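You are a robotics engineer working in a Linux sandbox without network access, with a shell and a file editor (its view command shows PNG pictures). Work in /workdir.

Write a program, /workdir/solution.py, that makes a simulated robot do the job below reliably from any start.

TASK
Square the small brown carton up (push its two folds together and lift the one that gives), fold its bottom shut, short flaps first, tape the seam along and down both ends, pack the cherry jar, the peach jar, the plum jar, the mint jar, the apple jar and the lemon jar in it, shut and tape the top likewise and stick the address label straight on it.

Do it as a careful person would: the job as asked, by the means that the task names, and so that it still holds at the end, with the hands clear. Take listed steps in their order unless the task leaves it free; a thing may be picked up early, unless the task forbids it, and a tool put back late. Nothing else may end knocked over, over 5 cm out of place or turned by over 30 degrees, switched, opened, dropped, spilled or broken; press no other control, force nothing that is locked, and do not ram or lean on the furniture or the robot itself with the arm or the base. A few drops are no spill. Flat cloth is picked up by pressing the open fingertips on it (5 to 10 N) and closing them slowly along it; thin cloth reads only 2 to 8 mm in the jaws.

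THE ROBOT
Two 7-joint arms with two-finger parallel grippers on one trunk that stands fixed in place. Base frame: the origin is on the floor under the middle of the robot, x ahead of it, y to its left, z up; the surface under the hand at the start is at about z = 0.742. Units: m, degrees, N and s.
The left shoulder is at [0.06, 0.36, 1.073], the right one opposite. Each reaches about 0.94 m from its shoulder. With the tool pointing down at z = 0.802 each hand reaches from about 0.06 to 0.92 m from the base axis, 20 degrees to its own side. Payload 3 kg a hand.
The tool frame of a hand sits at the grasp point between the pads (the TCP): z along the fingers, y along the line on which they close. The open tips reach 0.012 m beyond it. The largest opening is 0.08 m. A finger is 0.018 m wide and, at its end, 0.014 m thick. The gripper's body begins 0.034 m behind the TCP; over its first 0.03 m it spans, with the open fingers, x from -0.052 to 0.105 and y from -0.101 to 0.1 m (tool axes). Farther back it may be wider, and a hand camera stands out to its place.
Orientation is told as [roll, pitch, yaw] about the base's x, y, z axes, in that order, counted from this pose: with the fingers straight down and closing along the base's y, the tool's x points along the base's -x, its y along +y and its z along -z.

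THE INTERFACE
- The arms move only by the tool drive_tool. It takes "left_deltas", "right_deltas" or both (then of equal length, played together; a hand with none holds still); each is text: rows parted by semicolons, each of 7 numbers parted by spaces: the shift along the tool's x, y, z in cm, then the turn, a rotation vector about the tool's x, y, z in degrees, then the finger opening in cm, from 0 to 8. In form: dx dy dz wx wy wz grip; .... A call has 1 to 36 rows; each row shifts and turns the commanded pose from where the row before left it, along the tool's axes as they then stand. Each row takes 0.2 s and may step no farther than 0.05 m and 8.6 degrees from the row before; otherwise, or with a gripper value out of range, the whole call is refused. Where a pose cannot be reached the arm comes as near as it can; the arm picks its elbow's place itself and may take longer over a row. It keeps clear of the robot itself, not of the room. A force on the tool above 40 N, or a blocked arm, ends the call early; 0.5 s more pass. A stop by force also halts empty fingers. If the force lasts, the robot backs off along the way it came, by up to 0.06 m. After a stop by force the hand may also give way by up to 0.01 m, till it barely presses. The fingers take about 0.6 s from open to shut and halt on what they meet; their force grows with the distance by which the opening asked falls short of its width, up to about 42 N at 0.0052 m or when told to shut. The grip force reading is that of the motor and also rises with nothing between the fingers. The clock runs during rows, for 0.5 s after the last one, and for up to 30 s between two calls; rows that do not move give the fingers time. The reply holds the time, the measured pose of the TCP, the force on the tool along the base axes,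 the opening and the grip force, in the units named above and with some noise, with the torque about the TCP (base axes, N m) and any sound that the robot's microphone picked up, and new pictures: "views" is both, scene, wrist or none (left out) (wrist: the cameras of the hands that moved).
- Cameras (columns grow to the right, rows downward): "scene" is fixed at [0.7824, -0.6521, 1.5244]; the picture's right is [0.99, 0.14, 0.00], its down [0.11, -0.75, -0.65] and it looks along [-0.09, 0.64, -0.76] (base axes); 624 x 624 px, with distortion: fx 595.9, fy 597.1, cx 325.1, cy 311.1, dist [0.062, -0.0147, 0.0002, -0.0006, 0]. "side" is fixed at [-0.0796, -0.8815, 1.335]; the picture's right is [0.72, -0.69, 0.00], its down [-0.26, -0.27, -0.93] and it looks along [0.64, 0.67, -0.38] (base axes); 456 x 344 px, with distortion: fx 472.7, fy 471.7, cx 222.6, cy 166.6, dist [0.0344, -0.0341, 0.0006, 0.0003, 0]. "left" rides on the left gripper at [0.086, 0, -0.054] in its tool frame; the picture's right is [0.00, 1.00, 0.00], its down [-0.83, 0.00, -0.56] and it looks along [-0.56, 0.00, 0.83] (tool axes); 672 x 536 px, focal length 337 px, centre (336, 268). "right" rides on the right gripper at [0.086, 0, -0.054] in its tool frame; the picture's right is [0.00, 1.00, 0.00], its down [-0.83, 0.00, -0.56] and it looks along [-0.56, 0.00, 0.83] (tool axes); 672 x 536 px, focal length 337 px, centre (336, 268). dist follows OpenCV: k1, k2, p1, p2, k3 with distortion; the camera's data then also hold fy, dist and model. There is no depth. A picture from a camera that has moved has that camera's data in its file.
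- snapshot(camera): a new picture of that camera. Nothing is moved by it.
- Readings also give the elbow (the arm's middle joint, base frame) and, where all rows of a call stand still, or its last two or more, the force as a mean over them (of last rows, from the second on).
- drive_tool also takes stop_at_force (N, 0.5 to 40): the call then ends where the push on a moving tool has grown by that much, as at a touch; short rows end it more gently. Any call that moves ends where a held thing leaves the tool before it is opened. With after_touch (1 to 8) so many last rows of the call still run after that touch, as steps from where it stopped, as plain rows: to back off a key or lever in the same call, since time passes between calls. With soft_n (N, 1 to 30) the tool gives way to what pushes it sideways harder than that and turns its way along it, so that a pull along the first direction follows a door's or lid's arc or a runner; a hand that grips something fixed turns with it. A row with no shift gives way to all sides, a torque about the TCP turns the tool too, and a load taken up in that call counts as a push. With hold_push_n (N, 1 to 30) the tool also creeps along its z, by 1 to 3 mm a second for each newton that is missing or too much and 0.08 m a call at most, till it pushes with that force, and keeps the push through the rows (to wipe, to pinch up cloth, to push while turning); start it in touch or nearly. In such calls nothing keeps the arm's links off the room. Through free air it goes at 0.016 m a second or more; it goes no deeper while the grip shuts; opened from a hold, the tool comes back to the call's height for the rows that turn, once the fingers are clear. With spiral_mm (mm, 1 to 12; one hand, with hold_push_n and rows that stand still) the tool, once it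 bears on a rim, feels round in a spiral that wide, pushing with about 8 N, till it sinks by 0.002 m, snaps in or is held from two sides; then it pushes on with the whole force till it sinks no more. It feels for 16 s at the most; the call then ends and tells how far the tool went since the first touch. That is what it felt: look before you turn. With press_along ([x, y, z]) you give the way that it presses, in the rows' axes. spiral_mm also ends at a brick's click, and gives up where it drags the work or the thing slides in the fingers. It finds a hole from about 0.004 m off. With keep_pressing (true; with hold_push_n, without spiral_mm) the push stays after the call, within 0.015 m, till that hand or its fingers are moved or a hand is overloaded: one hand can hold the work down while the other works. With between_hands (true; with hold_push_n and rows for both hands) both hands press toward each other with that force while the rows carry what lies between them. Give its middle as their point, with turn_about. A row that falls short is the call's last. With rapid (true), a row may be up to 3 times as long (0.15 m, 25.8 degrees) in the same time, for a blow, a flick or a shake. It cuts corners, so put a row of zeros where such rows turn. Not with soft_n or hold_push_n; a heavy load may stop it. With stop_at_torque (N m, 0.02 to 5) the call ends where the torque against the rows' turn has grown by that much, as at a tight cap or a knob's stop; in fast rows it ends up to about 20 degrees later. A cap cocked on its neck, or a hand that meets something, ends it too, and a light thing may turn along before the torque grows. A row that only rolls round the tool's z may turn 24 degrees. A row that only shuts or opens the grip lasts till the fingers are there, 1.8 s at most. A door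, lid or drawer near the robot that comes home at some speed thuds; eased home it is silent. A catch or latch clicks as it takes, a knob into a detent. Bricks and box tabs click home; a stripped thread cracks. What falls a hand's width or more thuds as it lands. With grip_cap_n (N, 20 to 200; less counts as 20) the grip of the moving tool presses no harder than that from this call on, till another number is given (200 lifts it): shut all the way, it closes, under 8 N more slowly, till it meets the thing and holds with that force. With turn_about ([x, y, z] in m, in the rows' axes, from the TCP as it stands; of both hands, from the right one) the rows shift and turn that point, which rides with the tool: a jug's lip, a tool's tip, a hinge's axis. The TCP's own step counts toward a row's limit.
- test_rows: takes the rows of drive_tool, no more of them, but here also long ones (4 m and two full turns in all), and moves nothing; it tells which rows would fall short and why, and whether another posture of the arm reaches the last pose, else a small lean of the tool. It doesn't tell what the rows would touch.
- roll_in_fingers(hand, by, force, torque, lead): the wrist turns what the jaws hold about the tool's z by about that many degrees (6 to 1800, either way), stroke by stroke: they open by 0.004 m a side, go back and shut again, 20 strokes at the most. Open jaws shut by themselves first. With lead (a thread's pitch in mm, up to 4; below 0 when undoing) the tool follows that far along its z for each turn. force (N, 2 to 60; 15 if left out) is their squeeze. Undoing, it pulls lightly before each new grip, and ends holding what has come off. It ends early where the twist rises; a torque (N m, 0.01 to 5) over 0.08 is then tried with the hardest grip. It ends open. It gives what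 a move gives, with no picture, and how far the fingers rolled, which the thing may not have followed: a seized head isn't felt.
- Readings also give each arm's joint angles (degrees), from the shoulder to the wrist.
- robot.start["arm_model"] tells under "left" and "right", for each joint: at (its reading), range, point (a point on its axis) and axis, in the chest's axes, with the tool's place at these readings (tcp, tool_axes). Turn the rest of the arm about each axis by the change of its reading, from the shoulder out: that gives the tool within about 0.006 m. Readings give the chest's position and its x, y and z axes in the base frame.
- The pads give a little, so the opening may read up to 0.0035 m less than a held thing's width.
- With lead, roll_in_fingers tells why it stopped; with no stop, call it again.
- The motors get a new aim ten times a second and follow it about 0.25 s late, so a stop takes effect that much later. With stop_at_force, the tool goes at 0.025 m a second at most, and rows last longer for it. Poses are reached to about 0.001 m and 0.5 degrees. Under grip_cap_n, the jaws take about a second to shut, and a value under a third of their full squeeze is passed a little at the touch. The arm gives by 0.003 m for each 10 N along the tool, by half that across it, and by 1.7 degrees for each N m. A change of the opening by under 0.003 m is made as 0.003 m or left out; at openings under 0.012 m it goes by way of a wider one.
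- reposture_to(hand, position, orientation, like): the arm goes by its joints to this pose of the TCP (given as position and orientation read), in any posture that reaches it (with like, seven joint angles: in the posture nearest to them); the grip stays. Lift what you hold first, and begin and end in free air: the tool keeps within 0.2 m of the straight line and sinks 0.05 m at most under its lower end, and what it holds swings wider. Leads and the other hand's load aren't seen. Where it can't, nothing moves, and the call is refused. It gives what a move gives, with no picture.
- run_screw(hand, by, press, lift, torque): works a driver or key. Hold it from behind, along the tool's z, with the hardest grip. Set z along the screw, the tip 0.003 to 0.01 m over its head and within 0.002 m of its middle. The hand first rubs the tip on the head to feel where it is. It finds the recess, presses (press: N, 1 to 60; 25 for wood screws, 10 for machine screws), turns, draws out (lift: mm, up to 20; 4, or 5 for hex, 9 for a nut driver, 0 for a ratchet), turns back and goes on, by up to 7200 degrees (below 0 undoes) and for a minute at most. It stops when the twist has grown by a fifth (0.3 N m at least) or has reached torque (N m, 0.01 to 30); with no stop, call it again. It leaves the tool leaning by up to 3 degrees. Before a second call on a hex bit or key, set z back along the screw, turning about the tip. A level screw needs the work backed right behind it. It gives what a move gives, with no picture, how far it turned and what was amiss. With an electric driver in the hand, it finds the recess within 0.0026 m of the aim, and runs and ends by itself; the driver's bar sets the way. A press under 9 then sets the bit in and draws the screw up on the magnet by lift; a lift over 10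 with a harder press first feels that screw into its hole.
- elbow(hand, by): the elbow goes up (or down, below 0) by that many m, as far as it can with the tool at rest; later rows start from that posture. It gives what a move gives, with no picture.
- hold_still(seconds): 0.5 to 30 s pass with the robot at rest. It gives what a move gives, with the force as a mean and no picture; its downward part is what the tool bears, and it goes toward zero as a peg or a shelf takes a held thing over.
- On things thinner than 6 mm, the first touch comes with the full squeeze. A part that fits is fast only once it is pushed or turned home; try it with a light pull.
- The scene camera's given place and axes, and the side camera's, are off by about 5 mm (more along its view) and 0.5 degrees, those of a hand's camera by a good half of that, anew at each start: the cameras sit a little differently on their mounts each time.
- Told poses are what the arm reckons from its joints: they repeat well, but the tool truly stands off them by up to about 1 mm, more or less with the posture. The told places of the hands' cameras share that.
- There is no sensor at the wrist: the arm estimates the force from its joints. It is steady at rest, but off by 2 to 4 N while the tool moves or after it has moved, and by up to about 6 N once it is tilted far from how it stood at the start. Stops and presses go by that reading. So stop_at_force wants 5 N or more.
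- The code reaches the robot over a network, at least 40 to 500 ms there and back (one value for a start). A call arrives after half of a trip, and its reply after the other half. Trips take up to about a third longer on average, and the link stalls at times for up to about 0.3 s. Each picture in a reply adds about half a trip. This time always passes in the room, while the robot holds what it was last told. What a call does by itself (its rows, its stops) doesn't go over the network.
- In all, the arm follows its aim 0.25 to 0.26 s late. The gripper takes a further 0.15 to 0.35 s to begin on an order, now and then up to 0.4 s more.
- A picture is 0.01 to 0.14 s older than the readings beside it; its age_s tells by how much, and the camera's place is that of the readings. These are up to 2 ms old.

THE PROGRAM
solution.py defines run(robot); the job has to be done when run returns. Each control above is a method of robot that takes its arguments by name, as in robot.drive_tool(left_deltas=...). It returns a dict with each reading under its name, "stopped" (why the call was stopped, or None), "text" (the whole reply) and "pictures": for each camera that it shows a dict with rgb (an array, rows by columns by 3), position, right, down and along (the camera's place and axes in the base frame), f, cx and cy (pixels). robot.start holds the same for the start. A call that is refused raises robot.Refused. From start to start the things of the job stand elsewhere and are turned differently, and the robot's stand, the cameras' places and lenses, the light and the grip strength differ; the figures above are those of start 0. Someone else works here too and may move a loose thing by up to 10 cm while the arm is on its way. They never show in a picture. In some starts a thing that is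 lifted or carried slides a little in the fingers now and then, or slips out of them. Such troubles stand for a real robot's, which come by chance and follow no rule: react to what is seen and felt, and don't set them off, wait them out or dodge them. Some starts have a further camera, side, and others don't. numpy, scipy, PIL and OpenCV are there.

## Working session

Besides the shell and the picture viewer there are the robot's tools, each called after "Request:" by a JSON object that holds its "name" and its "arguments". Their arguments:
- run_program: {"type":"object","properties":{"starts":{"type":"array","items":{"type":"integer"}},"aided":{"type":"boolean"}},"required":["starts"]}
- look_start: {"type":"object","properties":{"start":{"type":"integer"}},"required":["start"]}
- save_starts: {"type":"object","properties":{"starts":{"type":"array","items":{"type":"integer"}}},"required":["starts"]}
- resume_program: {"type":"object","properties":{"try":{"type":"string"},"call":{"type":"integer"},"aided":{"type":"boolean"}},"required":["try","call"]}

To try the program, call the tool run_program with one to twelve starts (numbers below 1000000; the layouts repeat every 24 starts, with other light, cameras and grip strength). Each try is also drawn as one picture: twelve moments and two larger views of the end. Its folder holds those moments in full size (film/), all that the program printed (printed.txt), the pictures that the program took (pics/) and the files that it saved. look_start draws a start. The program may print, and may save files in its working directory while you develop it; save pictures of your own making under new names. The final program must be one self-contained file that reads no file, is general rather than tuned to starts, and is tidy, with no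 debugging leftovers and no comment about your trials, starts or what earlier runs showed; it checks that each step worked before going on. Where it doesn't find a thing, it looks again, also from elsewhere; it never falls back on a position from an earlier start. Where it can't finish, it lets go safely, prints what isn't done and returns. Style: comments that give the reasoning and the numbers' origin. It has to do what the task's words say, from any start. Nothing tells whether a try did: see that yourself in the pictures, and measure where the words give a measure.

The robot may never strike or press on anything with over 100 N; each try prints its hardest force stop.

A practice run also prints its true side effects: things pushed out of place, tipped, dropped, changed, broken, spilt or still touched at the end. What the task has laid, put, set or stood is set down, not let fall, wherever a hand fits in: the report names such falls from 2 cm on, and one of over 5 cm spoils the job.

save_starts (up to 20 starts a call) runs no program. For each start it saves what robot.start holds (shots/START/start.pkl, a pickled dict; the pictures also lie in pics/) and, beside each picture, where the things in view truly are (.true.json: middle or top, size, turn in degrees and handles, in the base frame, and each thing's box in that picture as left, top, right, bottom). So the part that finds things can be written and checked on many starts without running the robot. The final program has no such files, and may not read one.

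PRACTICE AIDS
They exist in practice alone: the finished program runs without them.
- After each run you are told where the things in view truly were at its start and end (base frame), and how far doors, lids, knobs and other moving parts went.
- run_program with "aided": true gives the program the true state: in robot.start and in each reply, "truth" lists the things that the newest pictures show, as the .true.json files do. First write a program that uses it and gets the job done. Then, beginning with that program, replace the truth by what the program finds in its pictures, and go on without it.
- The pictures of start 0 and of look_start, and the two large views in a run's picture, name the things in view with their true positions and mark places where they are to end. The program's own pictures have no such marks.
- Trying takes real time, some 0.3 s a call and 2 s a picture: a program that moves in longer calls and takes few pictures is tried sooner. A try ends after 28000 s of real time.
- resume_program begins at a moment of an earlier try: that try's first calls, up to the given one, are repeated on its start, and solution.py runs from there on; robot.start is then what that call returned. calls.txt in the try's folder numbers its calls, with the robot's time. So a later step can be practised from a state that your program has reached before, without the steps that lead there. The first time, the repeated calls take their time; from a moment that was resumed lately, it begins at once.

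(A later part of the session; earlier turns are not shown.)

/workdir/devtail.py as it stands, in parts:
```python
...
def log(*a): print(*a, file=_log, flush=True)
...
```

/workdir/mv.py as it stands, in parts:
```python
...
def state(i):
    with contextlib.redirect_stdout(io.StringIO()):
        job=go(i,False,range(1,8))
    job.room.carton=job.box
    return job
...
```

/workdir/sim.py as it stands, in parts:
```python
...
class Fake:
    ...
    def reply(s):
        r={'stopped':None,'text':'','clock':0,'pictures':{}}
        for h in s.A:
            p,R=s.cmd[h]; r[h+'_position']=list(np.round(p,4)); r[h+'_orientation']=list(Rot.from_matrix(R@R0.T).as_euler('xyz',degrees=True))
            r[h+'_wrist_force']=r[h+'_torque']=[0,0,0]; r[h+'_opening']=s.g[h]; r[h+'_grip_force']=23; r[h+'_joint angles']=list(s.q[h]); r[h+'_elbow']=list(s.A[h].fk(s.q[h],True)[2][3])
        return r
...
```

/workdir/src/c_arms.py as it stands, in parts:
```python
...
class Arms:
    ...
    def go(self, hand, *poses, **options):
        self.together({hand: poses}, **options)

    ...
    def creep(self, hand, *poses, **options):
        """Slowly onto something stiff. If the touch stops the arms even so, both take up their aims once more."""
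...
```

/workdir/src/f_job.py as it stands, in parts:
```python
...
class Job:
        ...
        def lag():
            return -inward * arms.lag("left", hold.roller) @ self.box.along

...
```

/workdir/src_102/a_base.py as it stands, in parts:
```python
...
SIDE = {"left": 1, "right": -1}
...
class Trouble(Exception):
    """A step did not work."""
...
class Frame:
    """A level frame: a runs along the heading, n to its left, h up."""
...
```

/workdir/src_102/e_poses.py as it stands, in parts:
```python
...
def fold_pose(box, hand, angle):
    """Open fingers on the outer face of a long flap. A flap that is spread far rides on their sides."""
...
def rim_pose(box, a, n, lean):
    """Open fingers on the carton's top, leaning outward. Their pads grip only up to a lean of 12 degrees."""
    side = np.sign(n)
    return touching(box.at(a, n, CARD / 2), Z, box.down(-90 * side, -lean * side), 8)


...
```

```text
truly, at the start (base frame, m): small brown carton middle [0.642, 0.169, 0.744], turned -77.0 degrees; cherry jar middle [0.625, 0.363, 0.77], turned -122.0 degrees; small brown carton inside top [0.603, 0.16, 0.82], turned -77.0 degrees; peach jar middle [0.72, 0.382, 0.77], turned -5.0 degrees; plum jar middle [0.796, 0.363, 0.77], turned 80.0 degrees; mint jar middle [0.663, -0.207, 0.77], turned -48.0 degrees; apple jar middle [0.765, -0.108, 0.77], turned 106.0 degrees; lemon jar middle [0.9, -0.147, 0.77], turned 32.0 degrees; address label middle [0.76, -0.245, 0.817], turned -90.0 degrees; small brown carton left bottom flap middle [0.557, 0.18, 0.75], turned to 0.0 degrees (shut 90.0, open 0.0); small brown carton front bottom flap middle [0.56, 0.15, 0.744], turned to 0.0 degrees (shut 90.0, open 0.0); small brown carton left wall middle [0.635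, 0.199, 0.75], turned to 2.0 degrees (shut 90.0, open 0.0); label feeder middle [0.786, -0.245, 0.779], turned -90.0 degrees; small brown carton left top flap middle [0.713, 0.217, 0.75], turned to 0.0 degrees (shut 90.0, open 0.0); small brown carton right bottom flap middle [0.606, -0.024, 0.746], turned to -0.0 degrees (shut 90.0, open 0.0); small brown carton back bottom flap middle [0.595, 0.004, 0.753], turned to 0.0 degrees (shut 90.0, open 0.0)
truly, at the end (base frame, m): small brown carton middle [0.64, -0.035, 0.789], turned -160.0 degrees; cherry jar middle [0.62, 0.012, 0.773], turned -149.0 degrees; small brown carton inside top [0.613, 0.037, 0.75], turned -160.0 degrees; peach jar middle [0.601, 0.062, 0.773], turned -14.0 degrees; plum jar middle [0.64, 0.102, 0.777], turned 99.0 degrees; mint jar middle [0.661, 0.04, 0.777], turned -4.0 degrees; apple jar middle [0.58, -0.027, 0.777], turned -77.0 degrees; lemon jar middle [0.557, 0.033, 0.777], turned -45.0 degrees; address label middle [0.624, 0.004, 0.837], turned -70.0 degrees; label feeder middle [0.786, -0.245, 0.779], turned -90.0 degrees; small brown carton back wall middle [0.585, 0.108, 0.789], turned to 90.6 degrees (shut 90.0, open 0.0); small brown carton back top flap middle [0.598, 0.072, 0.835], turned to 90.2 degrees (shut 90.0, open 0.0); small brown carton right top flap middle [0.548, 0.013, 0.831], turned to 89.8 degrees (shut 90.0, open 0.0); small brown carton front top flap middle [0.627, 0.0, 0.835], turned to 90.2 degrees (shut 90.0, open 0.0); red tape gun middle [0.804, 0.51, 0.771], turned 6.0 degrees; small brown carton right wall middle [0.512, -0.001, 0.789], turned to 89.4 degrees (shut 90.0, open 0.0)
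truly, parts that move: small brown carton left bottom flap turns from 90 (shut) to 0 (open) degrees: 0 at the start, 0 to 109.5 on the way, 89.7 at the end; small brown carton front bottom flap turns from 90 (shut) to 0 (open) degrees: 0 at the start, -148.7 to 90.3 on the way, 90 at the end; small brown carton left wall turns from 90 (shut) to 0 (open) degrees: 2 at the start, 2 to 135 on the way, 89.4 at the end; small brown carton left top flap turns from 90 (shut) to 0 (open) degrees: 0 at the start, -1.3 to 102.2 on the way, 89.8 at the end; small brown carton right bottom flap turns from 90 (shut) to 0 (open) degrees: -0 at the start, -0 to 108.8 on the way, 89.7 at the end; small brown carton back bottom flap turns from 90 (shut) to 0 (open) degrees: 0 at the start, -149.6 to 90.3 on the way, 90 at the end; small brown carton front top flap turns from 90 (shut) to 0 (open) degrees: 0 at the start, -147.7 to 90.3 on the way, 90.2 at the end; small brown carton right wall turns from 90 (shut) to 0 (open) degrees: 2 at the start, 2 to 135 on the way, 89.4 at the end

start 194: the program ran to its end; ended at 1038 s after 539 calls; force stops 0; side effects: none; picture: runs/107_start194/film.png
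truly, at the start (base frame, m): small brown carton middle [0.644, 0.107, 0.744], turned -89.0 degrees; cherry jar middle [0.597, 0.315, 0.77], turned 15.0 degrees; small brown carton inside top [0.604, 0.107, 0.82], turned -89.0 degrees; peach jar middle [0.686, 0.281, 0.77], turned -89.0 degrees; plum jar middle [0.786, 0.284, 0.77], turned -80.0 degrees; mint jar middle [0.66, -0.287, 0.77], turned -102.0 degrees; apple jar middle [0.563, -0.226, 0.77], turned 66.0 degrees; lemon jar middle [0.804, -0.218, 0.77], turned -120.0 degrees; address label middle [0.769, -0.336, 0.817], turned -98.0 degrees; small brown carton left bottom flap middle [0.563, 0.136, 0.75], turned to 0.0 degrees (shut 90.0, open 0.0); small brown carton left wall middle [0.643, 0.137, 0.75], turned to 2.0 degrees (shut 90.0, open 0.0); small brown carton right bottom flap middle [0.567, -0.074, 0.746], turned to -0.0 degrees (shut 90.0, open 0.0); small brown carton right wall middle [0.647, -0.073, 0.746], turned to 2.0 degrees (shut 90.0, open 0.0); small brown carton front bottom flap middle [0.56, 0.106, 0.744], turned to 0.0 degrees (shut 90.0, open 0.0); small brown carton back bottom flap middle [0.563, -0.044, 0.753], turned to 0.0 degrees (shut 90.0, open 0.0); small brown carton back wall middle [0.646, -0.043, 0.753], turned to 178.0 degrees (shut 90.0, open 0.0)
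truly, at the end (base frame, m): small brown carton middle [0.617, -0.045, 0.789], turned -160.0 degrees; small brown carton inside top [0.591, 0.028, 0.75], turned -160.0 degrees; plum jar middle [0.62, 0.091, 0.777], turned -37.0 degrees; mint jar middle [0.64, 0.03, 0.777], turned -90.0 degrees; apple jar middle [0.557, -0.036, 0.777], turned -141.0 degrees; lemon jar middle [0.535, 0.025, 0.777], turned 46.0 degrees; address label middle [0.603, -0.004, 0.837], turned -70.0 degrees; small brown carton back top flap middle [0.577, 0.064, 0.835], turned to 90.2 degrees (shut 90.0, open 0.0); small brown carton back wall middle [0.564, 0.1, 0.789], turned to 90.4 degrees (shut 90.0, open 0.0); label feeder middle [0.795, -0.339, 0.779], turned -98.0 degrees; small brown carton left top flap middle [0.655, 0.051, 0.831], turned to 89.9 degrees (shut 90.0, open 0.0); small brown carton front top flap middle [0.604, -0.009, 0.835], turned to 90.2 degrees (shut 90.0, open 0.0); small brown carton right top flap middle [0.526, 0.005, 0.831], turned to 89.9 degrees (shut 90.0, open 0.0); red tape gun middle [0.812, 0.436, 0.771], turned 0.0 degrees; small brown carton left wall middle [0.691, 0.064, 0.789], turned to 89.6 degrees (shut 90.0, open 0.0); small brown carton back bottom flap middle [0.577, 0.064, 0.744], turned to 90.0 degrees (shut 90.0, open 0.0)
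truly, parts that move: small brown carton left bottom flap turns from 90 (shut) to 0 (open) degrees: 0 at the start, 0 to 110.9 on the way, 89.7 at the end; small brown carton left wall turns from 90 (shut) to 0 (open) degrees: 2 at the start, 2 to 135 on the way, 89.6 at the end; small brown carton right bottom flap turns from 90 (shut) to 0 (open) degrees: -0 at the start, -0 to 109.3 on the way, 89.7 at the end; small brown carton right wall turns from 90 (shut) to 0 (open) degrees: 2 at the start, 2 to 135 on the way, 89.6 at the end; small brown carton front bottom flap turns from 90 (shut) to 0 (open) degrees: 0 at the start, -150 to 90.3 on the way, 90 at the end; small brown carton back bottom flap turns from 90 (shut) to 0 (open) degrees: 0 at the start, -149.2 to 90.3 on the way, 90 at the end; small brown carton back wall turns from 90 (shut) to 0 (open) degrees: 178 at the start, 45 to 178 on the way, 90.4 at the end; small brown carton left top flap turns from 90 (shut) to 0 (open) degrees: 0 at the start, -1.2 to 102.9 on the way, 89.9 at the end

start 195: the program ran to its end; ended at 348 s after 176 calls; force stops 1, the hardest at 40 N; side effects: gift carton back bottom is still touched; picture: runs/107_start195/film.png
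truly, at the start (base frame, m): small brown carton middle [0.699, 0.082, 0.744], turned -97.0 degrees; cherry jar middle [0.6, 0.291, 0.77], turned -119.0 degrees; small brown carton inside top [0.659, 0.087, 0.82], turned -97.0 degrees; peach jar middle [0.722, 0.243, 0.77], turned -94.0 degrees; plum jar middle [0.849, 0.288, 0.77], turned -115.0 degrees; mint jar middle [0.641, -0.232, 0.77], turned 66.0 degrees; apple jar middle [0.932, -0.306, 0.77], turned -37.0 degrees; lemon jar middle [0.775, -0.238, 0.77], turned 177.0 degrees; address label middle [0.731, -0.343, 0.817], turned -95.0 degrees; small brown carton left bottom flap middle [0.623, 0.122, 0.75], turned to 0.0 degrees (shut 90.0, open 0.0); small brown carton right bottom flap middle [0.596, -0.086, 0.746], turned to -0.0 degrees (shut 90.0, open 0.0); small brown carton front bottom flap middle [0.616, 0.093, 0.744], turned to 0.0 degrees (shut 90.0, open 0.0); small brown carton back bottom flap middle [0.596, -0.056, 0.753], turned to 0.0 degrees (shut 90.0, open 0.0); small brown carton left wall middle [0.703, 0.112, 0.75], turned to 2.0 degrees (shut 90.0, open 0.0); small brown carton right wall middle [0.676, -0.097, 0.746], turned to 2.0 degrees (shut 90.0, open 0.0); small brown carton back wall middle [0.679, -0.067, 0.753], turned to 178.0 degrees (shut 90.0, open 0.0)
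truly, at the end (base frame, m): small brown carton middle [0.643, -0.079, 0.863], turned 18.0 degrees; cherry jar middle [0.591, 0.298, 0.77], turned -118.0 degrees; small brown carton inside top [0.619, -0.006, 0.903], turned 18.0 degrees; peach jar middle [0.592, 0.367, 0.77], turned -46.0 degrees; plum jar middle [0.849, 0.288, 0.77], turned -115.0 degrees; mint jar middle [0.591, -0.232, 0.77], turned 82.0 degrees; apple jar middle [0.591, -0.301, 0.77], turned 93.0 degrees; lemon jar middle [0.775, -0.238, 0.77], turned 177.0 degrees; address label middle [0.731, -0.343, 0.817], turned -95.0 degrees; small brown carton back bottom flap middle [0.61, 0.032, 0.913], turned to 84.4 degrees (shut 90.0, open 0.0); small brown carton front bottom flap middle [0.655, -0.114, 0.919], turned to -74.5 degrees (shut 90.0, open 0.0); small brown carton left bottom flap middle [0.555, -0.028, 0.906], turned to 89.2 degrees (shut 90.0, open 0.0); small brown carton back wall middle [0.598, 0.068, 0.863], turned to 91.3 degrees (shut 90.0, open 0.0); small brown carton right bottom flap middle [0.685, 0.017, 0.906], turned to 89.4 degrees (shut 90.0, open 0.0); small brown carton left wall middle [0.519, -0.039, 0.863], turned to 88.7 degrees (shut 90.0, open 0.0); small brown carton right wall middle [0.722, 0.028, 0.863], turned to 88.7 degrees (shut 90.0, open 0.0)
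truly, parts that move: small brown carton left bottom flap turns from 90 (shut) to 0 (open) degrees: 0 at the start, 0 to 109.1 on the way, 89.2 at the end; small brown carton right bottom flap turns from 90 (shut) to 0 (open) degrees: -0 at the start, -0 to 108.8 on the way, 89.4 at the end; small brown carton front bottom flap turns from 90 (shut) to 0 (open) degrees: 0 at the start, -148.9 to 0 on the way, -74.5 at the end; small brown carton back bottom flap turns from 90 (shut) to 0 (open) degrees: 0 at the start, -149.9 to 90.3 on the way, 84.4 at the end; small brown carton left wall turns from 90 (shut) to 0 (open) degrees: 2 at the start, 2 to 135 on the way, 88.7 at the end; small brown carton right wall turns from 90 (shut) to 0 (open) degrees: 2 at the start, 2 to 135 on the way, 88.7 at the end; small brown carton back wall turns from 90 (shut) to 0 (open) degrees: 178 at the start, 45 to 178 on the way, 91.3 at the end; small brown carton left top flap turns from 90 (shut) to 0 (open) degrees: 0 at the start, -1.2 to 0 on the way, -1.2 at the end

start 196: the program ran to its end; ended at 991 s after 558 calls; force stops 0; side effects: none; picture: runs/107_start196/film.png
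truly, at the start (base frame, m): small brown carton middle [0.721, 0.116, 0.744], turned -90.0 degrees; cherry jar middle [0.621, 0.316, 0.77], turned 120.0 degrees; small brown carton inside top [0.682, 0.116, 0.82], turned -90.0 degrees; peach jar middle [0.725, 0.323, 0.77], turned -114.0 degrees; plum jar middle [0.802, 0.329, 0.77], turned -101.0 degrees; mint jar middle [0.759, -0.179, 0.77], turned -51.0 degrees; apple jar middle [0.653, -0.294, 0.77], turned 51.0 degrees; lemon jar middle [0.601, -0.168, 0.77], turned -74.0 degrees; address label middle [0.873, -0.241, 0.817], turned -92.0 degrees; small brown carton right bottom flap middle [0.643, -0.064, 0.746], turned to -0.0 degrees (shut 90.0, open 0.0); small brown carton left bottom flap middle [0.641, 0.146, 0.75], turned to 0.0 degrees (shut 90.0, open 0.0); small brown carton back bottom flap middle [0.639, -0.034, 0.753], turned to 0.0 degrees (shut 90.0, open 0.0); small brown carton left wall middle [0.721, 0.146, 0.75], turned to 2.0 degrees (shut 90.0, open 0.0); small brown carton front bottom flap middle [0.637, 0.116, 0.744], turned to 0.0 degrees (shut 90.0, open 0.0); small brown carton right wall middle [0.723, -0.064, 0.746], turned to 2.0 degrees (shut 90.0, open 0.0); small brown carton back wall middle [0.722, -0.034, 0.753], turned to 178.0 degrees (shut 90.0, open 0.0)
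truly, at the end (base frame, m): small brown carton middle [0.639, -0.048, 0.789], turned -159.0 degrees; cherry jar middle [0.621, 0.0, 0.773], turned 132.0 degrees; small brown carton inside top [0.612, 0.024, 0.75], turned -159.0 degrees; peach jar middle [0.602, 0.05, 0.773], turned -140.0 degrees; plum jar middle [0.641, 0.09, 0.777], turned -80.0 degrees; mint jar middle [0.663, 0.028, 0.777], turned -36.0 degrees; apple jar middle [0.582, -0.038, 0.777], turned -115.0 degrees; address label middle [0.624, -0.007, 0.837], turned -70.0 degrees; small brown carton back wall middle [0.584, 0.095, 0.789], turned to 90.5 degrees (shut 90.0, open 0.0); small brown carton back top flap middle [0.597, 0.06, 0.835], turned to 90.1 degrees (shut 90.0, open 0.0); small brown carton right top flap middle [0.547, -0.001, 0.831], turned to 89.8 degrees (shut 90.0, open 0.0); small brown carton front top flap middle [0.625, -0.012, 0.835], turned to 90.2 degrees (shut 90.0, open 0.0); small brown carton right wall middle [0.511, -0.014, 0.789], turned to 89.5 degrees (shut 90.0, open 0.0); red tape gun middle [0.825, 0.458, 0.771], turned -11.0 degrees
truly, parts that move: small brown carton right bottom flap turns from 90 (shut) to 0 (open) degrees: -0 at the start, -0 to 109.3 on the way, 89.7 at the end; small brown carton left bottom flap turns from 90 (shut) to 0 (open) degrees: 0 at the start, 0 to 109 on the way, 89.7 at the end; small brown carton back bottom flap turns from 90 (shut) to 0 (open) degrees: 0 at the start, -151.1 to 90.3 on the way, 90 at the end; small brown carton left wall turns from 90 (shut) to 0 (open) degrees: 2 at the start, 2 to 135 on the way, 89.5 at the end; small brown carton front bottom flap turns from 90 (shut) to 0 (open) degrees: 0 at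 the start, -147.7 to 90.3 on the way, 90 at the end; small brown carton right wall turns from 90 (shut) to 0 (open) degrees: 2 at the start, 2 to 135 on the way, 89.5 at the end; small brown carton back wall turns from 90 (shut) to 0 (open) degrees: 178 at the start, 45 to 178 on the way, 90.5 at the end; small brown carton left top flap turns from 90 (shut) to 0 (open) degrees: 0 at the start, -1 to 103.8 on the way, 89.8 at the end

start 197: the program ran to its end; ended at 1029 s after 563 calls; force stops 0; side effects: none; picture: runs/107_start197/film.png
truly, at the start (base frame, m): small brown carton middle [0.67, 0.028, 0.744], turned -77.0 degrees; cherry jar middle [0.715, 0.182, 0.77], turned 10.0 degrees; small brown carton inside top [0.632, 0.019, 0.82], turned -77.0 degrees; peach jar middle [0.63, 0.229, 0.77], turned 66.0 degrees; plum jar middle [0.86, 0.209, 0.77], turned -73.0 degrees; mint jar middle [0.627, -0.344, 0.77], turned -48.0 degrees; apple jar middle [0.711, -0.26, 0.77], turned -56.0 degrees; lemon jar middle [0.79, -0.292, 0.77], turned -173.0 degrees; address label middle [0.783, -0.394, 0.817], turned -91.0 degrees; small brown carton left bottom flap middle [0.586, 0.04, 0.75], turned to 0.0 degrees (shut 90.0, open 0.0); small brown carton left wall middle [0.664, 0.057, 0.75], turned to 2.0 degrees (shut 90.0, open 0.0); small brown carton right bottom flap middle [0.631, -0.166, 0.746], turned to -0.0 degrees (shut 90.0, open 0.0); small brown carton front bottom flap middle [0.588, 0.009, 0.744], turned to 0.0 degrees (shut 90.0, open 0.0); small brown carton back bottom flap middle [0.621, -0.137, 0.753], turned to 0.0 degrees (shut 90.0, open 0.0); label feeder middle [0.809, -0.394, 0.779], turned -91.0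 degrees; small brown carton left top flap middle [0.742, 0.074, 0.75], turned to 0.0 degrees (shut 90.0, open 0.0)
truly, at the end (base frame, m): small brown carton middle [0.637, -0.043, 0.789], turned -160.0 degrees; cherry jar middle [0.622, 0.004, 0.773], turned -5.0 degrees; small brown carton inside top [0.611, 0.029, 0.75], turned -160.0 degrees; peach jar middle [0.603, 0.054, 0.773], turned 49.0 degrees; plum jar middle [0.643, 0.092, 0.777], turned -58.0 degrees; mint jar middle [0.666, 0.032, 0.777], turned -60.0 degrees; apple jar middle [0.584, -0.034, 0.777], turned -172.0 degrees; lemon jar middle [0.56, 0.026, 0.777], turned -45.0 degrees; address label middle [0.627, -0.004, 0.837], turned -70.0 degrees; small brown carton back top flap middle [0.598, 0.065, 0.835], turned to 90.2 degrees (shut 90.0, open 0.0); small brown carton back wall middle [0.585, 0.101, 0.789], turned to 90.1 degrees (shut 90.0, open 0.0); small brown carton left top flap middle [0.676, 0.052, 0.831], turned to 89.9 degrees (shut 90.0, open 0.0); small brown carton right top flap middle [0.547, 0.006, 0.831], turned to 89.9 degrees (shut 90.0, open 0.0); label feeder middle [0.81, -0.394, 0.779], turned -91.0 degrees; small brown carton front top flap middle [0.625, -0.007, 0.835], turned to 90.2 degrees (shut 90.0, open 0.0); small brown carton back bottom flap middle [0.598, 0.065, 0.744], turned to 90.0 degrees (shut 90.0, open 0.0)
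truly, parts that move: small brown carton left bottom flap turns from 90 (shut) to 0 (open) degrees: 0 at the start, 0 to 108.6 on the way, 89.7 at the end; small brown carton left wall turns from 90 (shut) to 0 (open) degrees: 2 at the start, 2 to 135 on the way, 89.9 at the end; small brown carton right bottom flap turns from 90 (shut) to 0 (open) degrees: -0 at the start, -0 to 110.1 on the way, 89.7 at the end; small brown carton front bottom flap turns from 90 (shut) to 0 (open) degrees: 0 at the start, -147.2 to 90.3 on the way, 90 at the end; small brown carton back bottom flap turns from 90 (shut) to 0 (open) degrees: 0 at the start, -150.4 to 90.3 on the way, 90 at the end; small brown carton left top flap turns from 90 (shut) to 0 (open) degrees: 0 at the start, -0.8 to 103.3 on the way, 89.9 at the end; small brown carton front top flap turns from 90 (shut) to 0 (open) degrees: 0 at the start, -147.9 to 90.3 on the way, 90.2 at the end; small brown carton right wall turns from 90 (shut) to 0 (open) degrees: 2 at the start, 2 to 135 on the way, 89.9 at the end

start 198: the program ran to its end; ended at 971 s after 557 calls; force stops 0; side effects: none; picture: runs/107_start198/film.png
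truly, at the start (base frame, m): small brown carton middle [0.641, 0.176, 0.744], turned -75.0 degrees; cherry jar middle [0.636, 0.385, 0.77], turned -150.0 degrees; small brown carton inside top [0.603, 0.166, 0.82], turned -75.0 degrees; peach jar middle [0.712, 0.369, 0.77], turned 165.0 degrees; plum jar middle [0.844, 0.391, 0.77], turned -76.0 degrees; mint jar middle [0.88, -0.159, 0.77], turned 85.0 degrees; apple jar middle [0.773, -0.122, 0.77], turned -103.0 degrees; lemon jar middle [0.632, -0.213, 0.77], turned -64.0 degrees; address label middle [0.737, -0.235, 0.817], turned -83.0 degrees; label feeder middle [0.762, -0.232, 0.779], turned -83.0 degrees; small brown carton left wall middle [0.633, 0.205, 0.75], turned to 2.0 degrees (shut 90.0, open 0.0); small brown carton left bottom flap middle [0.556, 0.185, 0.75], turned to 0.0 degrees (shut 90.0, open 0.0); small brown carton right bottom flap middle [0.61, -0.018, 0.746], turned to -0.0 degrees (shut 90.0, open 0.0); small brown carton back bottom flap middle [0.598, 0.01, 0.753], turned to 0.0 degrees (shut 90.0, open 0.0); small brown carton left top flap middle [0.71, 0.226, 0.75], turned to 0.0 degrees (shut 90.0, open 0.0); small brown carton right wall middle [0.687, 0.002, 0.746], turned to 2.0 degrees (shut 90.0, open 0.0)
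truly, at the end (base frame, m): small brown carton middle [0.642, -0.025, 0.789], turned -160.0 degrees; cherry jar middle [0.623, 0.019, 0.773], turned 179.0 degrees; small brown carton inside top [0.615, 0.047, 0.75], turned -160.0 degrees; peach jar middle [0.605, 0.07, 0.773], turned 127.0 degrees; plum jar middle [0.644, 0.112, 0.777], turned -59.0 degrees; mint jar middle [0.663, 0.049, 0.777], turned 121.0 degrees; apple jar middle [0.587, -0.016, 0.777], turned -16.0 degrees; lemon jar middle [0.561, 0.043, 0.777], turned 159.0 degrees; address label middle [0.629, 0.015, 0.837], turned -70.0 degrees; label feeder middle [0.762, -0.232, 0.779], turned -83.0 degrees; small brown carton back wall middle [0.587, 0.119, 0.789], turned to 90.7 degrees (shut 90.0, open 0.0); small brown carton back top flap middle [0.6, 0.083, 0.835], turned to 90.2 degrees (shut 90.0, open 0.0); red tape gun middle [0.771, 0.544, 0.771], turned 8.0 degrees; small brown carton right top flap middle [0.55, 0.023, 0.831], turned to 89.9 degrees (shut 90.0, open 0.0); small brown carton front top flap middle [0.628, 0.011, 0.835], turned to 90.2 degrees (shut 90.0, open 0.0); small brown carton right wall middle [0.514, 0.01, 0.789], turned to 89.3 degrees (shut 90.0, open 0.0)
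truly, parts that move: small brown carton left wall turns from 90 (shut) to 0 (open) degrees: 2 at the start, 2 to 135 on the way, 89.3 at the end; small brown carton left bottom flap turns from 90 (shut) to 0 (open) degrees: 0 at the start, 0 to 109.3 on the way, 89.7 at the end; small brown carton right bottom flap turns from 90 (shut) to 0 (open) degrees: -0 at the start, -0 to 110.1 on the way, 89.7 at the end; small brown carton back bottom flap turns from 90 (shut) to 0 (open) degrees: 0 at the start, -149.8 to 90.3 on the way, 90 at the end; small brown carton left top flap turns from 90 (shut) to 0 (open) degrees: 0 at the start, -0.9 to 102.7 on the way, 89.9 at the end; small brown carton right wall turns from 90 (shut) to 0 (open) degrees: 2 at the start, 2 to 135 on the way, 89.3 at the end; small brown carton front top flap turns from 90 (shut) to 0 (open) degrees: 0 at the start, -148.4 to 90.3 on the way, 90.2 at the end; small brown carton back wall turns from 90 (shut) to 0 (open) degrees: 178 at the start, 45 to 178 on the way, 90.7 at the end
```

```bash
cd /workdir; ./L -s 107 "TROUBLE|CRASH|END|STOP" | cut -c1-260; ./L 107_start195 | tail -22 | cut -c1-250
```

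```text
# 107_start187
== END OK t 1080
# 107_start188
== END OK t 1031
# 107_start189
== END OK t 1272
# 107_start190
== END OK t 951
# 107_start191
== END OK t 1162
# 107_start192
== END OK t 1116
# 107_start193
== END OK t 1130
# 107_start194
== END OK t 1038
# 107_start195
== TROUBLE stopped in row 3 (left hand): the force on the tool passed its limit at 40 N (the readings are from after the  ['<lambda>:1903', 'fold_shut:1491', 'fold_long_flap:1507', 'go:609', 'together:633', 'note:606']
# 107_start196
== END OK t 991
# 107_start197
== END OK t 1029
# 107_start198
== END OK t 971
156 crease_short_flaps:1466  |l 0.702,0.045,0.965 lag 0.2,0.3,0.1 F -1,-0,-1 g0.0/34 q-3,38,33,89,-5,54,-135 |r 0.522,-0.006,0.964 lag -0.0,-0.1,0.1 F 0,0,-1 g0.0/32 q13,9,24,130,3,27,15 
157 crease_short_flaps:1468  |l 0.702,0.045,1.065 lag 0.9,0.4,-0.7 F 0,1,-2 g0.0/34 q-4,33,35,82,-3,66,-134 |r 0.522,-0.006,1.064 lag 0.2,-0.7,0.3 F -0,-2,-2 g0.0/31 q12,-0,25,124,8,42,13 
158 side_views:1106  |l 0.573,0.144,1.058 lag 0.5,0.6,-0.2 F -1,0,-1 g79.6/0 q-1,2,24,118,-1,60,-49 |r 0.652,-0.105,1.059 lag 0.1,-0.8,0.1 F -1,-0,-0 g80.1/0 q4,18,22,97,-7,66,-80 
  LOC find_box:1095 top_outline 0.6127 0.0190 16.7 [-81.2 -88.2  -0.4] share 0.79
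      TRUTH box 0.6120 0.0170 0.8630 psi 16.9 age 0 ctn [0.635, -0.056, 0.863] y17.0 t90 lebo 61 ribo 61 frbo -83 babo -83 lewa 91 riwa 91 bawa 89
162 fold_shut:1480  |l 0.536,0.205,1.058 lag 0.0,0.4,-0.1 F -1,2,-3 g79.6/0 q-2,-13,14,139,42,46,-90 |r 0.634,-0.054,1.024 lag -0.1,-0.5,0.3 F -2,-1,0 g80.1/0 q1,22,28,100,-0,59,-80 
163 fold_shut:1481  |r 0.634,-0.053,0.928 lag -0.1,-0.1,0.6 F -0,-1,3 g80.1/0 q2,29,26,105,-3,48,-79 
164 fold_shut:1482  |r 0.635,-0.053,0.925 lag 0.6,0.2,3.6 F -2,-1,7 g79.9/0 q2,29,26,105,-3,47,-79 
165 fold_shut:1482  |r 0.635,-0.053,0.925 lag 0.6,0.3,6.5 F -4,-2,13 g79.9/0 q2,29,26,105,-4,47,-79 
166 fold_long_flap:1506  |l 0.535,0.190,0.914 lag -0.2,0.5,-0.5 F -1,1,-2 g79.6/0 q0,5,18,142,42,26,-92 
167 fold_long_flap:1507  |l 0.578,0.049,0.937 lag -0.3,1.3,2.4 F -2,5,3 g79.6/0 q3,16,28,127,65,21,-104 
168 fold_long_flap:1509  |l 0.579,0.045,0.925 lag 0.6,-0.2,6.0 F -3,2,13 g79.6/0 q2,18,29,126,68,20,-107 
169 fold_shut:1484  |r 0.640,-0.073,0.974 lag 0.1,-0.6,0.1 F -1,-1,-2 g80.1/0 q-0,24,27,104,-1,53,-81 
170 side_views:1106  |r 0.650,-0.107,1.059 lag -0.3,-1.2,0.3 F -1,-0,0 g80.1/0 q1,18,25,98,-8,66,-78 
  LOC find_box:1095 top_outline 0.6191 0.0027 17.4 [ 89.8 -86.    0.8] share 1.00
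      TRUTH box 0.6180 0.0030 0.8630 psi 17.4 age 4 ctn [0.641, -0.071, 0.863] y17.0 t90 lebo 90 ribo 90 frbo -83 babo 90 lewa 90 bawa 90 bato 1
173 fold_shut:1490  |l 0.585,0.029,0.924 lag 1.0,-0.8,6.5 F -2,2,11 g79.6/0 q29,20,3,117,10,36,-49 
174 fold_long_flap:1506  |r 0.708,-0.165,0.908 lag -0.6,-0.5,0.3 F -1,-2,2 g80.1/0 q-10,37,26,96,7,53,-100 
175 fold_long_flap:1507  |r 0.703,-0.146,0.909 lag 41.7,-131.0,-28.1 F -2,-1,1 g80.1/0 q-8,37,26,96,7,52,-98 STOP stopped in row 3 (left hand): the force on the tool passed its limit at 40 N (the readings are from after the stop);
== TROUBLE stopped in row 3 (left hand): the force on the tool passed its limit at 40 N (the readings are from after the  ['<lambda>:1903', 'fold_shut:1491', 'fold_long_flap:1507', 'go:609', 'together:633', 'note:606']
    TRUTH box 0.6205 -0.0055 0.8630 psi 18.3 age 0 ctn [0.643, -0.079, 0.863] y18.0 t90 lebo 89 ribo 89 frbo -74 babo 84 lewa 89 riwa 89 bawa 91
    cherr 0.591,0.298,0.770 peach 0.592,0.367,0.770 plum  0.849,0.288,0.770 mint  0.591,-0.232,0.770 apple 0.591,-0.301,0.770 lemon 0.775,-0.238,0.770 addre 0.731,-0.343,0.817 y-95.0 t0 red t 0.744,0.419,0.771 y-4.0 t0
```

```bash
cd /workdir && for d in runs/107_start1{87,88,90,91,92,95,96,97}; do echo $d; awk '/== STEP 4/,/== STEP 5/' $d/log.txt | grep -E "TRUTH|fold_shut:149[02]|fold_long_flap:1507" | cut -c1-150; done; grep -n "" runs/107_start195/calls.txt | tail -12; grep STOP runs/107_start195/log.txt | cut -c100-; grep STOP runs/107_start189/log.txt
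```

```text
runs/107_start187
      TRUTH box 0.6090 0.0150 0.8630 psi 17.4 age 0 ctn [0.632, -0.058, 0.863] y17.0 t90 lebo 61 frbo -83 lewa 90 ribo 61 babo -82 bawa 90 riwa 90
183 fold_long_flap:1507  |l 0.573,0.044,0.937 lag -0.1,1.6,2.2 F -1,6,5 g79.4/0 q3,16,29,128,66,20,-103 
      TRUTH box 0.6110 0.0140 0.8630 psi 17.4 age 0 ctn [0.634, -0.06, 0.863] y18.0 t90 lebo 90 frbo -83 lewa 90 ribo 90 babo 90 bawa 90 riwa 90
189 fold_shut:1490  |l 0.576,0.041,0.924 lag 0.4,-2.2,6.7 F -2,-0,11 g79.4/0 q26,18,4,120,9,35,-49 
191 fold_long_flap:1507  |r 0.654,-0.003,0.938 lag 0.7,-1.3,1.4 F -1,-4,4 g80.1/0 q-9,40,38,96,24,50,-102 
193 fold_shut:1492  |l 0.575,0.048,0.926 lag 0.1,0.1,6.7 F 1,1,14 g79.4/0 q-0,18,32,127,68,19,-107 
      TRUTH box 0.6125 0.0210 0.8630 psi 18.5 age 0 ctn [0.636, -0.052, 0.863] y19.0 t90 lebo 90 frbo 90 lewa 90 ribo 90 babo 90 bawa 90 riwa 90
    TRUTH box 0.6125 0.0210 0.8630 psi 18.5 age 0 ctn [0.636, -0.052, 0.863] y19.0 t90 lebo 90 frbo 90 lewa 90 ribo 90 babo 90 bawa 90 riwa 90
runs/107_start188
      TRUTH box 0.6070 0.0175 0.8630 psi 17.7 age 0 ctn [0.631, -0.056, 0.863] y18.0 t90 ribo 61 babo -83 riwa 90 lebo 61 bawa 90 frbo -82 lewa 90
152 fold_long_flap:1507  |l 0.571,0.043,0.937 lag -0.4,1.1,2.1 F -1,5,5 g79.6/0 q2,16,30,128,66,20,-104 
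      TRUTH box 0.6150 0.0190 0.8630 psi 19.8 age 7 ctn [0.641, -0.056, 0.863] y19.0 t90 ribo 90 babo 90 lebo 90 bawa 90 frbo -82 lewa 90 bato 0
158 fold_shut:1490  |l 0.580,0.042,0.924 lag 0.2,-2.5,6.3 F -3,-1,13 g79.6/0 q26,18,4,120,9,35,-48 
160 fold_long_flap:1507  |r 0.659,-0.001,0.939 lag 0.5,-2.1,1.7 F 1,-5,5 g80.0/0 q-6,40,35,94,25,52,-103 
162 fold_shut:1492  |l 0.578,0.050,0.925 lag -0.5,0.4,6.3 F 1,2,14 g80.0/0 q-1,18,32,127,68,19,-107 
      TRUTH box 0.6225 0.0280 0.8630 psi 20.2 age 0 ctn [0.65, -0.044, 0.863] y20.0 t90 ribo 90 babo 90 riwa 90 lebo 90 bawa 90 frbo 90 lewa 90
    TRUTH box 0.6225 0.0280 0.8630 psi 20.2 age 0 ctn [0.65, -0.044, 0.863] y20.0 t90 ribo 90 babo 90 riwa 90 lebo 90 bawa 90 frbo 90 lewa 90
runs/107_start190
      TRUTH box 0.6095 0.0160 0.8630 psi 18.5 age 0 ctn [0.634, -0.057, 0.863] y19.0 t90 ribo 60 babo -83 lebo 61 riwa 90 lewa 90 bawa 90 frbo -82
165 fold_long_flap:1507  |l 0.572,0.045,0.938 lag 0.3,1.3,2.5 F -1,3,6 g79.8/0 q4,15,28,128,68,20,-103 
      TRUTH box 0.6165 0.0025 0.8630 psi 18.8 age 4 ctn [0.642, -0.07, 0.863] y19.0 t90 ribo 90 babo 90 lebo 90 lewa 90 bawa 90 frbo -82 bato 0
171 fold_shut:1490  |l 0.580,0.029,0.924 lag 0.4,-0.6,6.6 F -2,2,13 g79.8/0 q30,19,2,118,10,35,-48 
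173 fold_long_flap:1507  |r 0.658,-0.014,0.940 lag 0.1,-0.6,3.1 F 2,-0,3 g80.0/0 q-6,39,34,96,27,52,-105 
175 fold_shut:1492  |l 0.578,0.035,0.925 lag 0.3,0.5,6.3 F -2,3,15 g79.8/0 q2,19,31,126,68,18,-106 
      TRUTH box 0.6210 0.0005 0.8630 psi 20.6 age 0 ctn [0.647, -0.072, 0.863] y21.0 t90 ribo 90 babo 90 lebo 90 riwa 89 lewa 89 bawa 91 frbo 90
    TRUTH box 0.6210 0.0005 0.8630 psi 20.6 age 0 ctn [0.647, -0.072, 0.863] y21.0 t90 ribo 90 babo 90 lebo 90 riwa 89 lewa 89 bawa 91 frbo 90
runs/107_start191
      TRUTH box 0.6095 0.0150 0.8630 psi 18.0 age 0 ctn [0.634, -0.058, 0.863] y18.0 t90 lebo 61 ribo 62 babo -83 frbo -83 riwa 91 lewa 91 bawa 89
157 fold_long_flap:1507  |l 0.574,0.045,0.937 lag -0.2,0.8,2.4 F -0,4,6 g79.6/0 q4,16,28,128,67,20,-104 
      TRUTH box 0.6150 0.0020 0.8630 psi 17.9 age 4 ctn [0.639, -0.071, 0.863] y18.0 t90 lebo 90 ribo 90 babo 90 frbo -83 lewa 90 bawa 90 bato -0
163 fold_shut:1490  |l 0.581,0.028,0.924 lag 0.8,-1.2,6.4 F -1,0,14 g79.5/0 q29,20,2,118,10,36,-48 
165 fold_long_flap:1507  |r 0.658,-0.015,0.939 lag -0.1,-0.2,2.0 F 2,-5,2 g79.6/0 q-6,38,34,96,28,51,-104 
167 fold_shut:1492  |l 0.580,0.034,0.925 lag 0.5,0.6,6.2 F 2,3,14 g79.4/0 q2,19,31,125,67,18,-105 
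      TRUTH box 0.6190 -0.0015 0.8630 psi 19.4 age 0 ctn [0.643, -0.074, 0.863] y19.0 t90 lebo 90 ribo 90 babo 90 frbo 90 riwa 89 lewa 89 bawa 91
    TRUTH box 0.6190 -0.0015 0.8630 psi 19.4 age 0 ctn [0.643, -0.074, 0.863] y19.0 t90 lebo 90 ribo 90 babo 90 frbo 90 riwa 89 lewa 89 bawa 91
runs/107_start192
      TRUTH box 0.6095 0.0155 0.8630 psi 18.3 age 0 ctn [0.634, -0.057, 0.863] y18.0 t90 lebo 61 frbo -82 lewa 90 ribo 61 babo -83 riwa 90 bawa 90
196 fold_long_flap:1507  |l 0.574,0.042,0.937 lag 0.3,1.0,1.6 F -6,6,2 g79.7/0 q8,16,25,127,68,20,-103 
      TRUTH box 0.6130 0.0145 0.8630 psi 18.9 age 0 ctn [0.638, -0.058, 0.863] y19.0 t90 lebo 90 frbo -82 lewa 90 ribo 90 babo 90 riwa 90 bawa 90
202 fold_shut:1490  |l 0.576,0.039,0.924 lag -0.1,-2.2,6.4 F -3,-1,10 g79.7/0 q30,18,1,120,11,34,-49 
204 fold_long_flap:1507  |r 0.655,-0.004,0.939 lag 1.1,-2.5,2.1 F 3,-6,2 g79.7/0 q-6,39,35,95,26,52,-104 
206 fold_shut:1492  |l 0.574,0.045,0.925 lag 0.0,-1.0,5.9 F -4,0,12 g79.7/1 q4,18,28,127,71,19,-108 
      TRUTH box 0.6130 0.0215 0.8630 psi 20.1 age 0 ctn [0.639, -0.051, 0.863] y20.0 t90 lebo 90 frbo 90 lewa 90 ribo 90 babo 90 riwa 90 bawa 90
    TRUTH box 0.6130 0.0215 0.8630 psi 20.1 age 0 ctn [0.639, -0.051, 0.863] y20.0 t90 lebo 90 frbo 90 lewa 90 ribo 90 babo 90 riwa 90 bawa 90
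runs/107_start195
      TRUTH box 0.6120 0.0170 0.8630 psi 16.9 age 0 ctn [0.635, -0.056, 0.863] y17.0 t90 lebo 61 ribo 61 frbo -83 babo -83 lewa 91 riwa 91 bawa 89
167 fold_long_flap:1507  |l 0.578,0.049,0.937 lag -0.3,1.3,2.4 F -2,5,3 g79.6/0 q3,16,28,127,65,21,-104 
      TRUTH box 0.6180 0.0030 0.8630 psi 17.4 age 4 ctn [0.641, -0.071, 0.863] y17.0 t90 lebo 90 ribo 90 frbo -83 babo 90 lewa 90 bawa 90 bato 1
173 fold_shut:1490  |l 0.585,0.029,0.924 lag 1.0,-0.8,6.5 F -2,2,11 g79.6/0 q29,20,3,117,10,36,-49 
175 fold_long_flap:1507  |r 0.703,-0.146,0.909 lag 41.7,-131.0,-28.1 F -2,-1,1 g80.1/0 q-8,37,26,96,7,52,-98 STOP stopped in row 3 (left hand): the fo
== TROUBLE stopped in row 3 (left hand): the force on the tool passed its limit at 40 N (the readings are from after the  ['<lambda>:1903', 'fold_shut
    TRUTH box 0.6205 -0.0055 0.8630 psi 18.3 age 0 ctn [0.643, -0.079, 0.863] y18.0 t90 lebo 89 ribo 89 frbo -74 babo 84 lewa 89 riwa 89 bawa 91
runs/107_start196
      TRUTH box 0.6140 0.0185 0.8630 psi 17.2 age 0 ctn [0.638, -0.054, 0.863] y17.0 t90 ribo 61 lebo 60 babo -83 lewa 91 frbo -81 riwa 91 bawa 89
173 fold_long_flap:1507  |l 0.580,0.049,0.938 lag 0.3,0.9,2.5 F -0,5,6 g80.0/0 q2,16,29,127,65,21,-103 
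      TRUTH box 0.6170 0.0150 0.8630 psi 17.4 age 0 ctn [0.64, -0.059, 0.863] y17.0 t90 ribo 90 lebo 90 babo 90 lewa 90 frbo -81 riwa 90 bawa 90
179 fold_shut:1490  |l 0.583,0.041,0.924 lag 1.4,-1.3,7.0 F -2,-0,12 g80.0/0 q26,19,4,119,9,35,-50 
181 fold_long_flap:1507  |r 0.659,-0.004,0.939 lag 0.6,-0.9,2.3 F 2,-2,5 g79.8/0 q-9,40,38,96,23,50,-101 
183 fold_shut:1492  |l 0.581,0.045,0.926 lag 1.1,-0.6,6.9 F -0,-0,13 g80.0/0 q-0,19,32,126,67,20,-106 
      TRUTH box 0.6175 0.0155 0.8630 psi 17.8 age 0 ctn [0.64, -0.058, 0.863] y18.0 t90 ribo 90 lebo 90 babo 90 lewa 90 frbo 90 riwa 90 bawa 90
    TRUTH box 0.6175 0.0155 0.8630 psi 17.8 age 0 ctn [0.64, -0.058, 0.863] y18.0 t90 ribo 90 lebo 90 babo 90 lewa 90 frbo 90 riwa 90 bawa 90
runs/107_start197
      TRUTH box 0.6170 0.0175 0.8630 psi 17.2 age 0 ctn [0.642, -0.055, 0.863] y17.0 t90 lebo 60 lewa 92 ribo 61 frbo -81 babo -83 riwa 92 bawa 88
177 fold_long_flap:1507  |l 0.581,0.045,0.937 lag -0.3,0.5,2.3 F -2,4,3 g80.0/0 q6,16,25,126,66,21,-103 
      TRUTH box 0.6220 0.0190 0.8630 psi 18.8 age 7 ctn [0.647, -0.056, 0.863] y18.0 t90 lebo 90 lewa 90 ribo 90 frbo -81 babo 90 bawa 90 bato 0
183 fold_shut:1490  |l 0.588,0.045,0.925 lag 0.1,-2.3,7.2 F -1,-2,13 g79.8/0 q28,19,2,119,11,35,-51 
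185 fold_long_flap:1507  |r 0.665,0.001,0.939 lag -0.0,-2.0,1.7 F 2,-6,2 g79.5/0 q-7,42,37,93,23,51,-101 
187 fold_shut:1492  |l 0.586,0.051,0.926 lag -0.2,-0.2,7.0 F -0,3,15 g80.0/0 q3,18,28,126,68,20,-107 
      TRUTH box 0.6280 0.0270 0.8630 psi 19.1 age 0 ctn [0.653, -0.045, 0.863] y19.0 t90 lebo 90 lewa 90 ribo 90 frbo 90 babo 90 riwa 90 bawa 90
    TRUTH box 0.6280 0.0270 0.8630 psi 19.1 age 0 ctn [0.653, -0.045, 0.863] y19.0 t90 lebo 90 lewa 90 ribo 90 frbo 90 babo 90 riwa 90 bawa 90
165:165 327.9 s drive_tool
166:166 329.9 s drive_tool
167:167 334.2 s drive_tool
168:168 337.2 s drive_tool
169:169 338.4 s drive_tool
170:170 340.1 s drive_tool
171:171 340.4 s snapshot
172:172 341.3 s snapshot
173:173 343.7 s drive_tool
174:174 345.8 s drive_tool
175:175 347.0 s drive_tool
176:176 347.3 s snapshot
,7,52,-98 STOP stopped in row 3 (left hand): the force on the tool passed its limit at 40 N (the readings are from after the stop); the commanded pose is now the measured one
458 grip_gun:1539  |l 0.720,0.472,0.761 lag 0.0,-0.3,1.0 F 1,1,3 g22.0/45 q-17,45,6,108,-16,11,-169 STOP stopped in row 1 (left hand): the force on the tool passed its limit at 43 N (the readings are from after the stop); the commanded pose is now the measured one
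```

View /workdir/runs/107_start195/film.png

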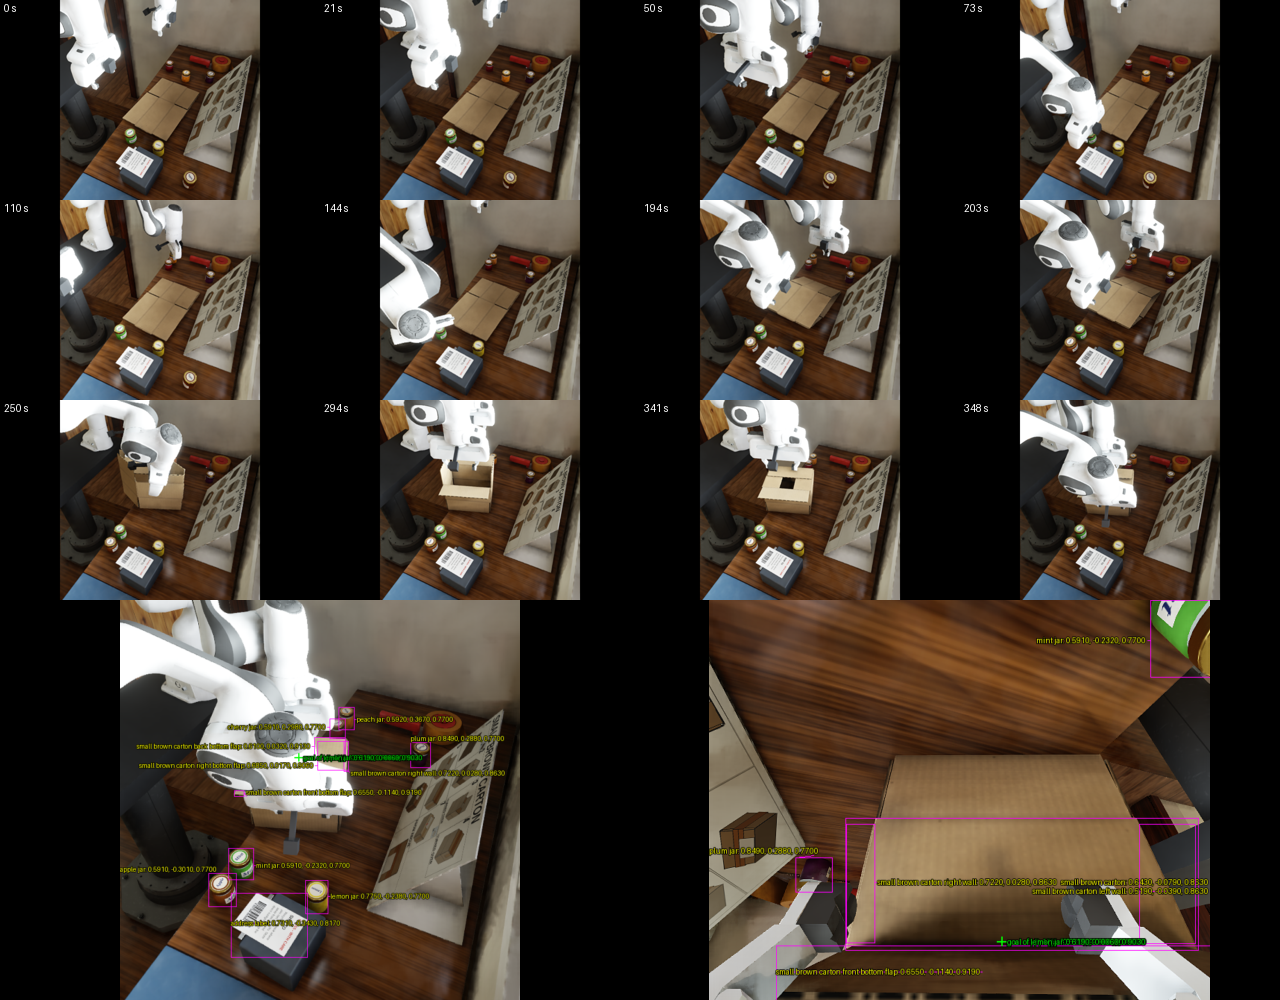

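```bash
cd /workdir && cat > exp.py <<'E'
import types
def fl(self, hand, rest, press):
    box = self.box
    beside = fold_pose(box, hand, rest) + 0.025 * SIDE[hand] * box.left
    self.arms.go(hand, beside + 0.06 * Z, beside)
    def st(tag):
        r=self.arms.reply; log("   ",tag,"L lag",np.round(self.arms.lag("left")*1000,1),"F",r["left_wrist_force"],"R lag",np.round(self.arms.lag("right")*1000,1),r["right_wrist_force"],P.state())
    st("beside")
    angles=np.linspace(rest, 76, 17)
    if hand=="right":
        for a in angles[:5]:
            self.arms.go(hand, fold_pose(box, hand, a)); st("a%.0f"%a)
        angles=angles[5:]
    self.arms.go(hand, *[fold_pose(box, hand, angle) for angle in angles])
    self.arms.creep(hand, fold_pose(box, hand, 83), fold_pose(box, hand, 90), fold_pose(box, hand, 90) - press * Z)
job.fold_long_flap=types.MethodType(fl,job)
E
EXP=exp.py ./mk 4 107_start195:4; grep "== STEP" runs/107_start195/log.txt
```

```text
('107_start195', 4) resume call 150
== STEP 0 find the things (call 0, t 0)
== STEP 1 square the carton up (call 23, t 27)
== STEP 2 stand it bottom up (call 113, t 197)
== STEP 3 spread the long bottom flaps (call 136, t 270)
== STEP 4 fold the bottom shut (call 150, t 292)
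```

```bash
cd /workdir && cat > exp.py <<'E'
arms.reply=P.r.start
box=job.box=Frame(0.6191,0.0027,17.4,job.box.origin[2]); rest=-86.0
arms.aim["left"]=rim_pose(box,-0.025,0.04,10)-0.006*Z
arms.aim["right"]=fold_pose(box,"right",rest)-0.025*box.left
def st(tag):
    r=arms.reply; log("   ",tag,"L lag",np.round(arms.lag("left")*1000,1),"F",r["left_wrist_force"],r["left_torque"],"R lag",np.round(arms.lag("right")*1000,1),r["right_wrist_force"],r["left_joint angles"],r["right_joint angles"],P.state())
st("start")
try:
    arms.go("right", *[fold_pose(box, "right", angle) for angle in np.linspace(rest, 76, 17)[:6]])
except Trouble as e: log(e); log(arms.reply["text"])
st("end")
raise Trouble("exp done")
E
EXP=exp.py ./mk 4 107_start195:4
```

```text
('107_start195', 4) resume call 150
```

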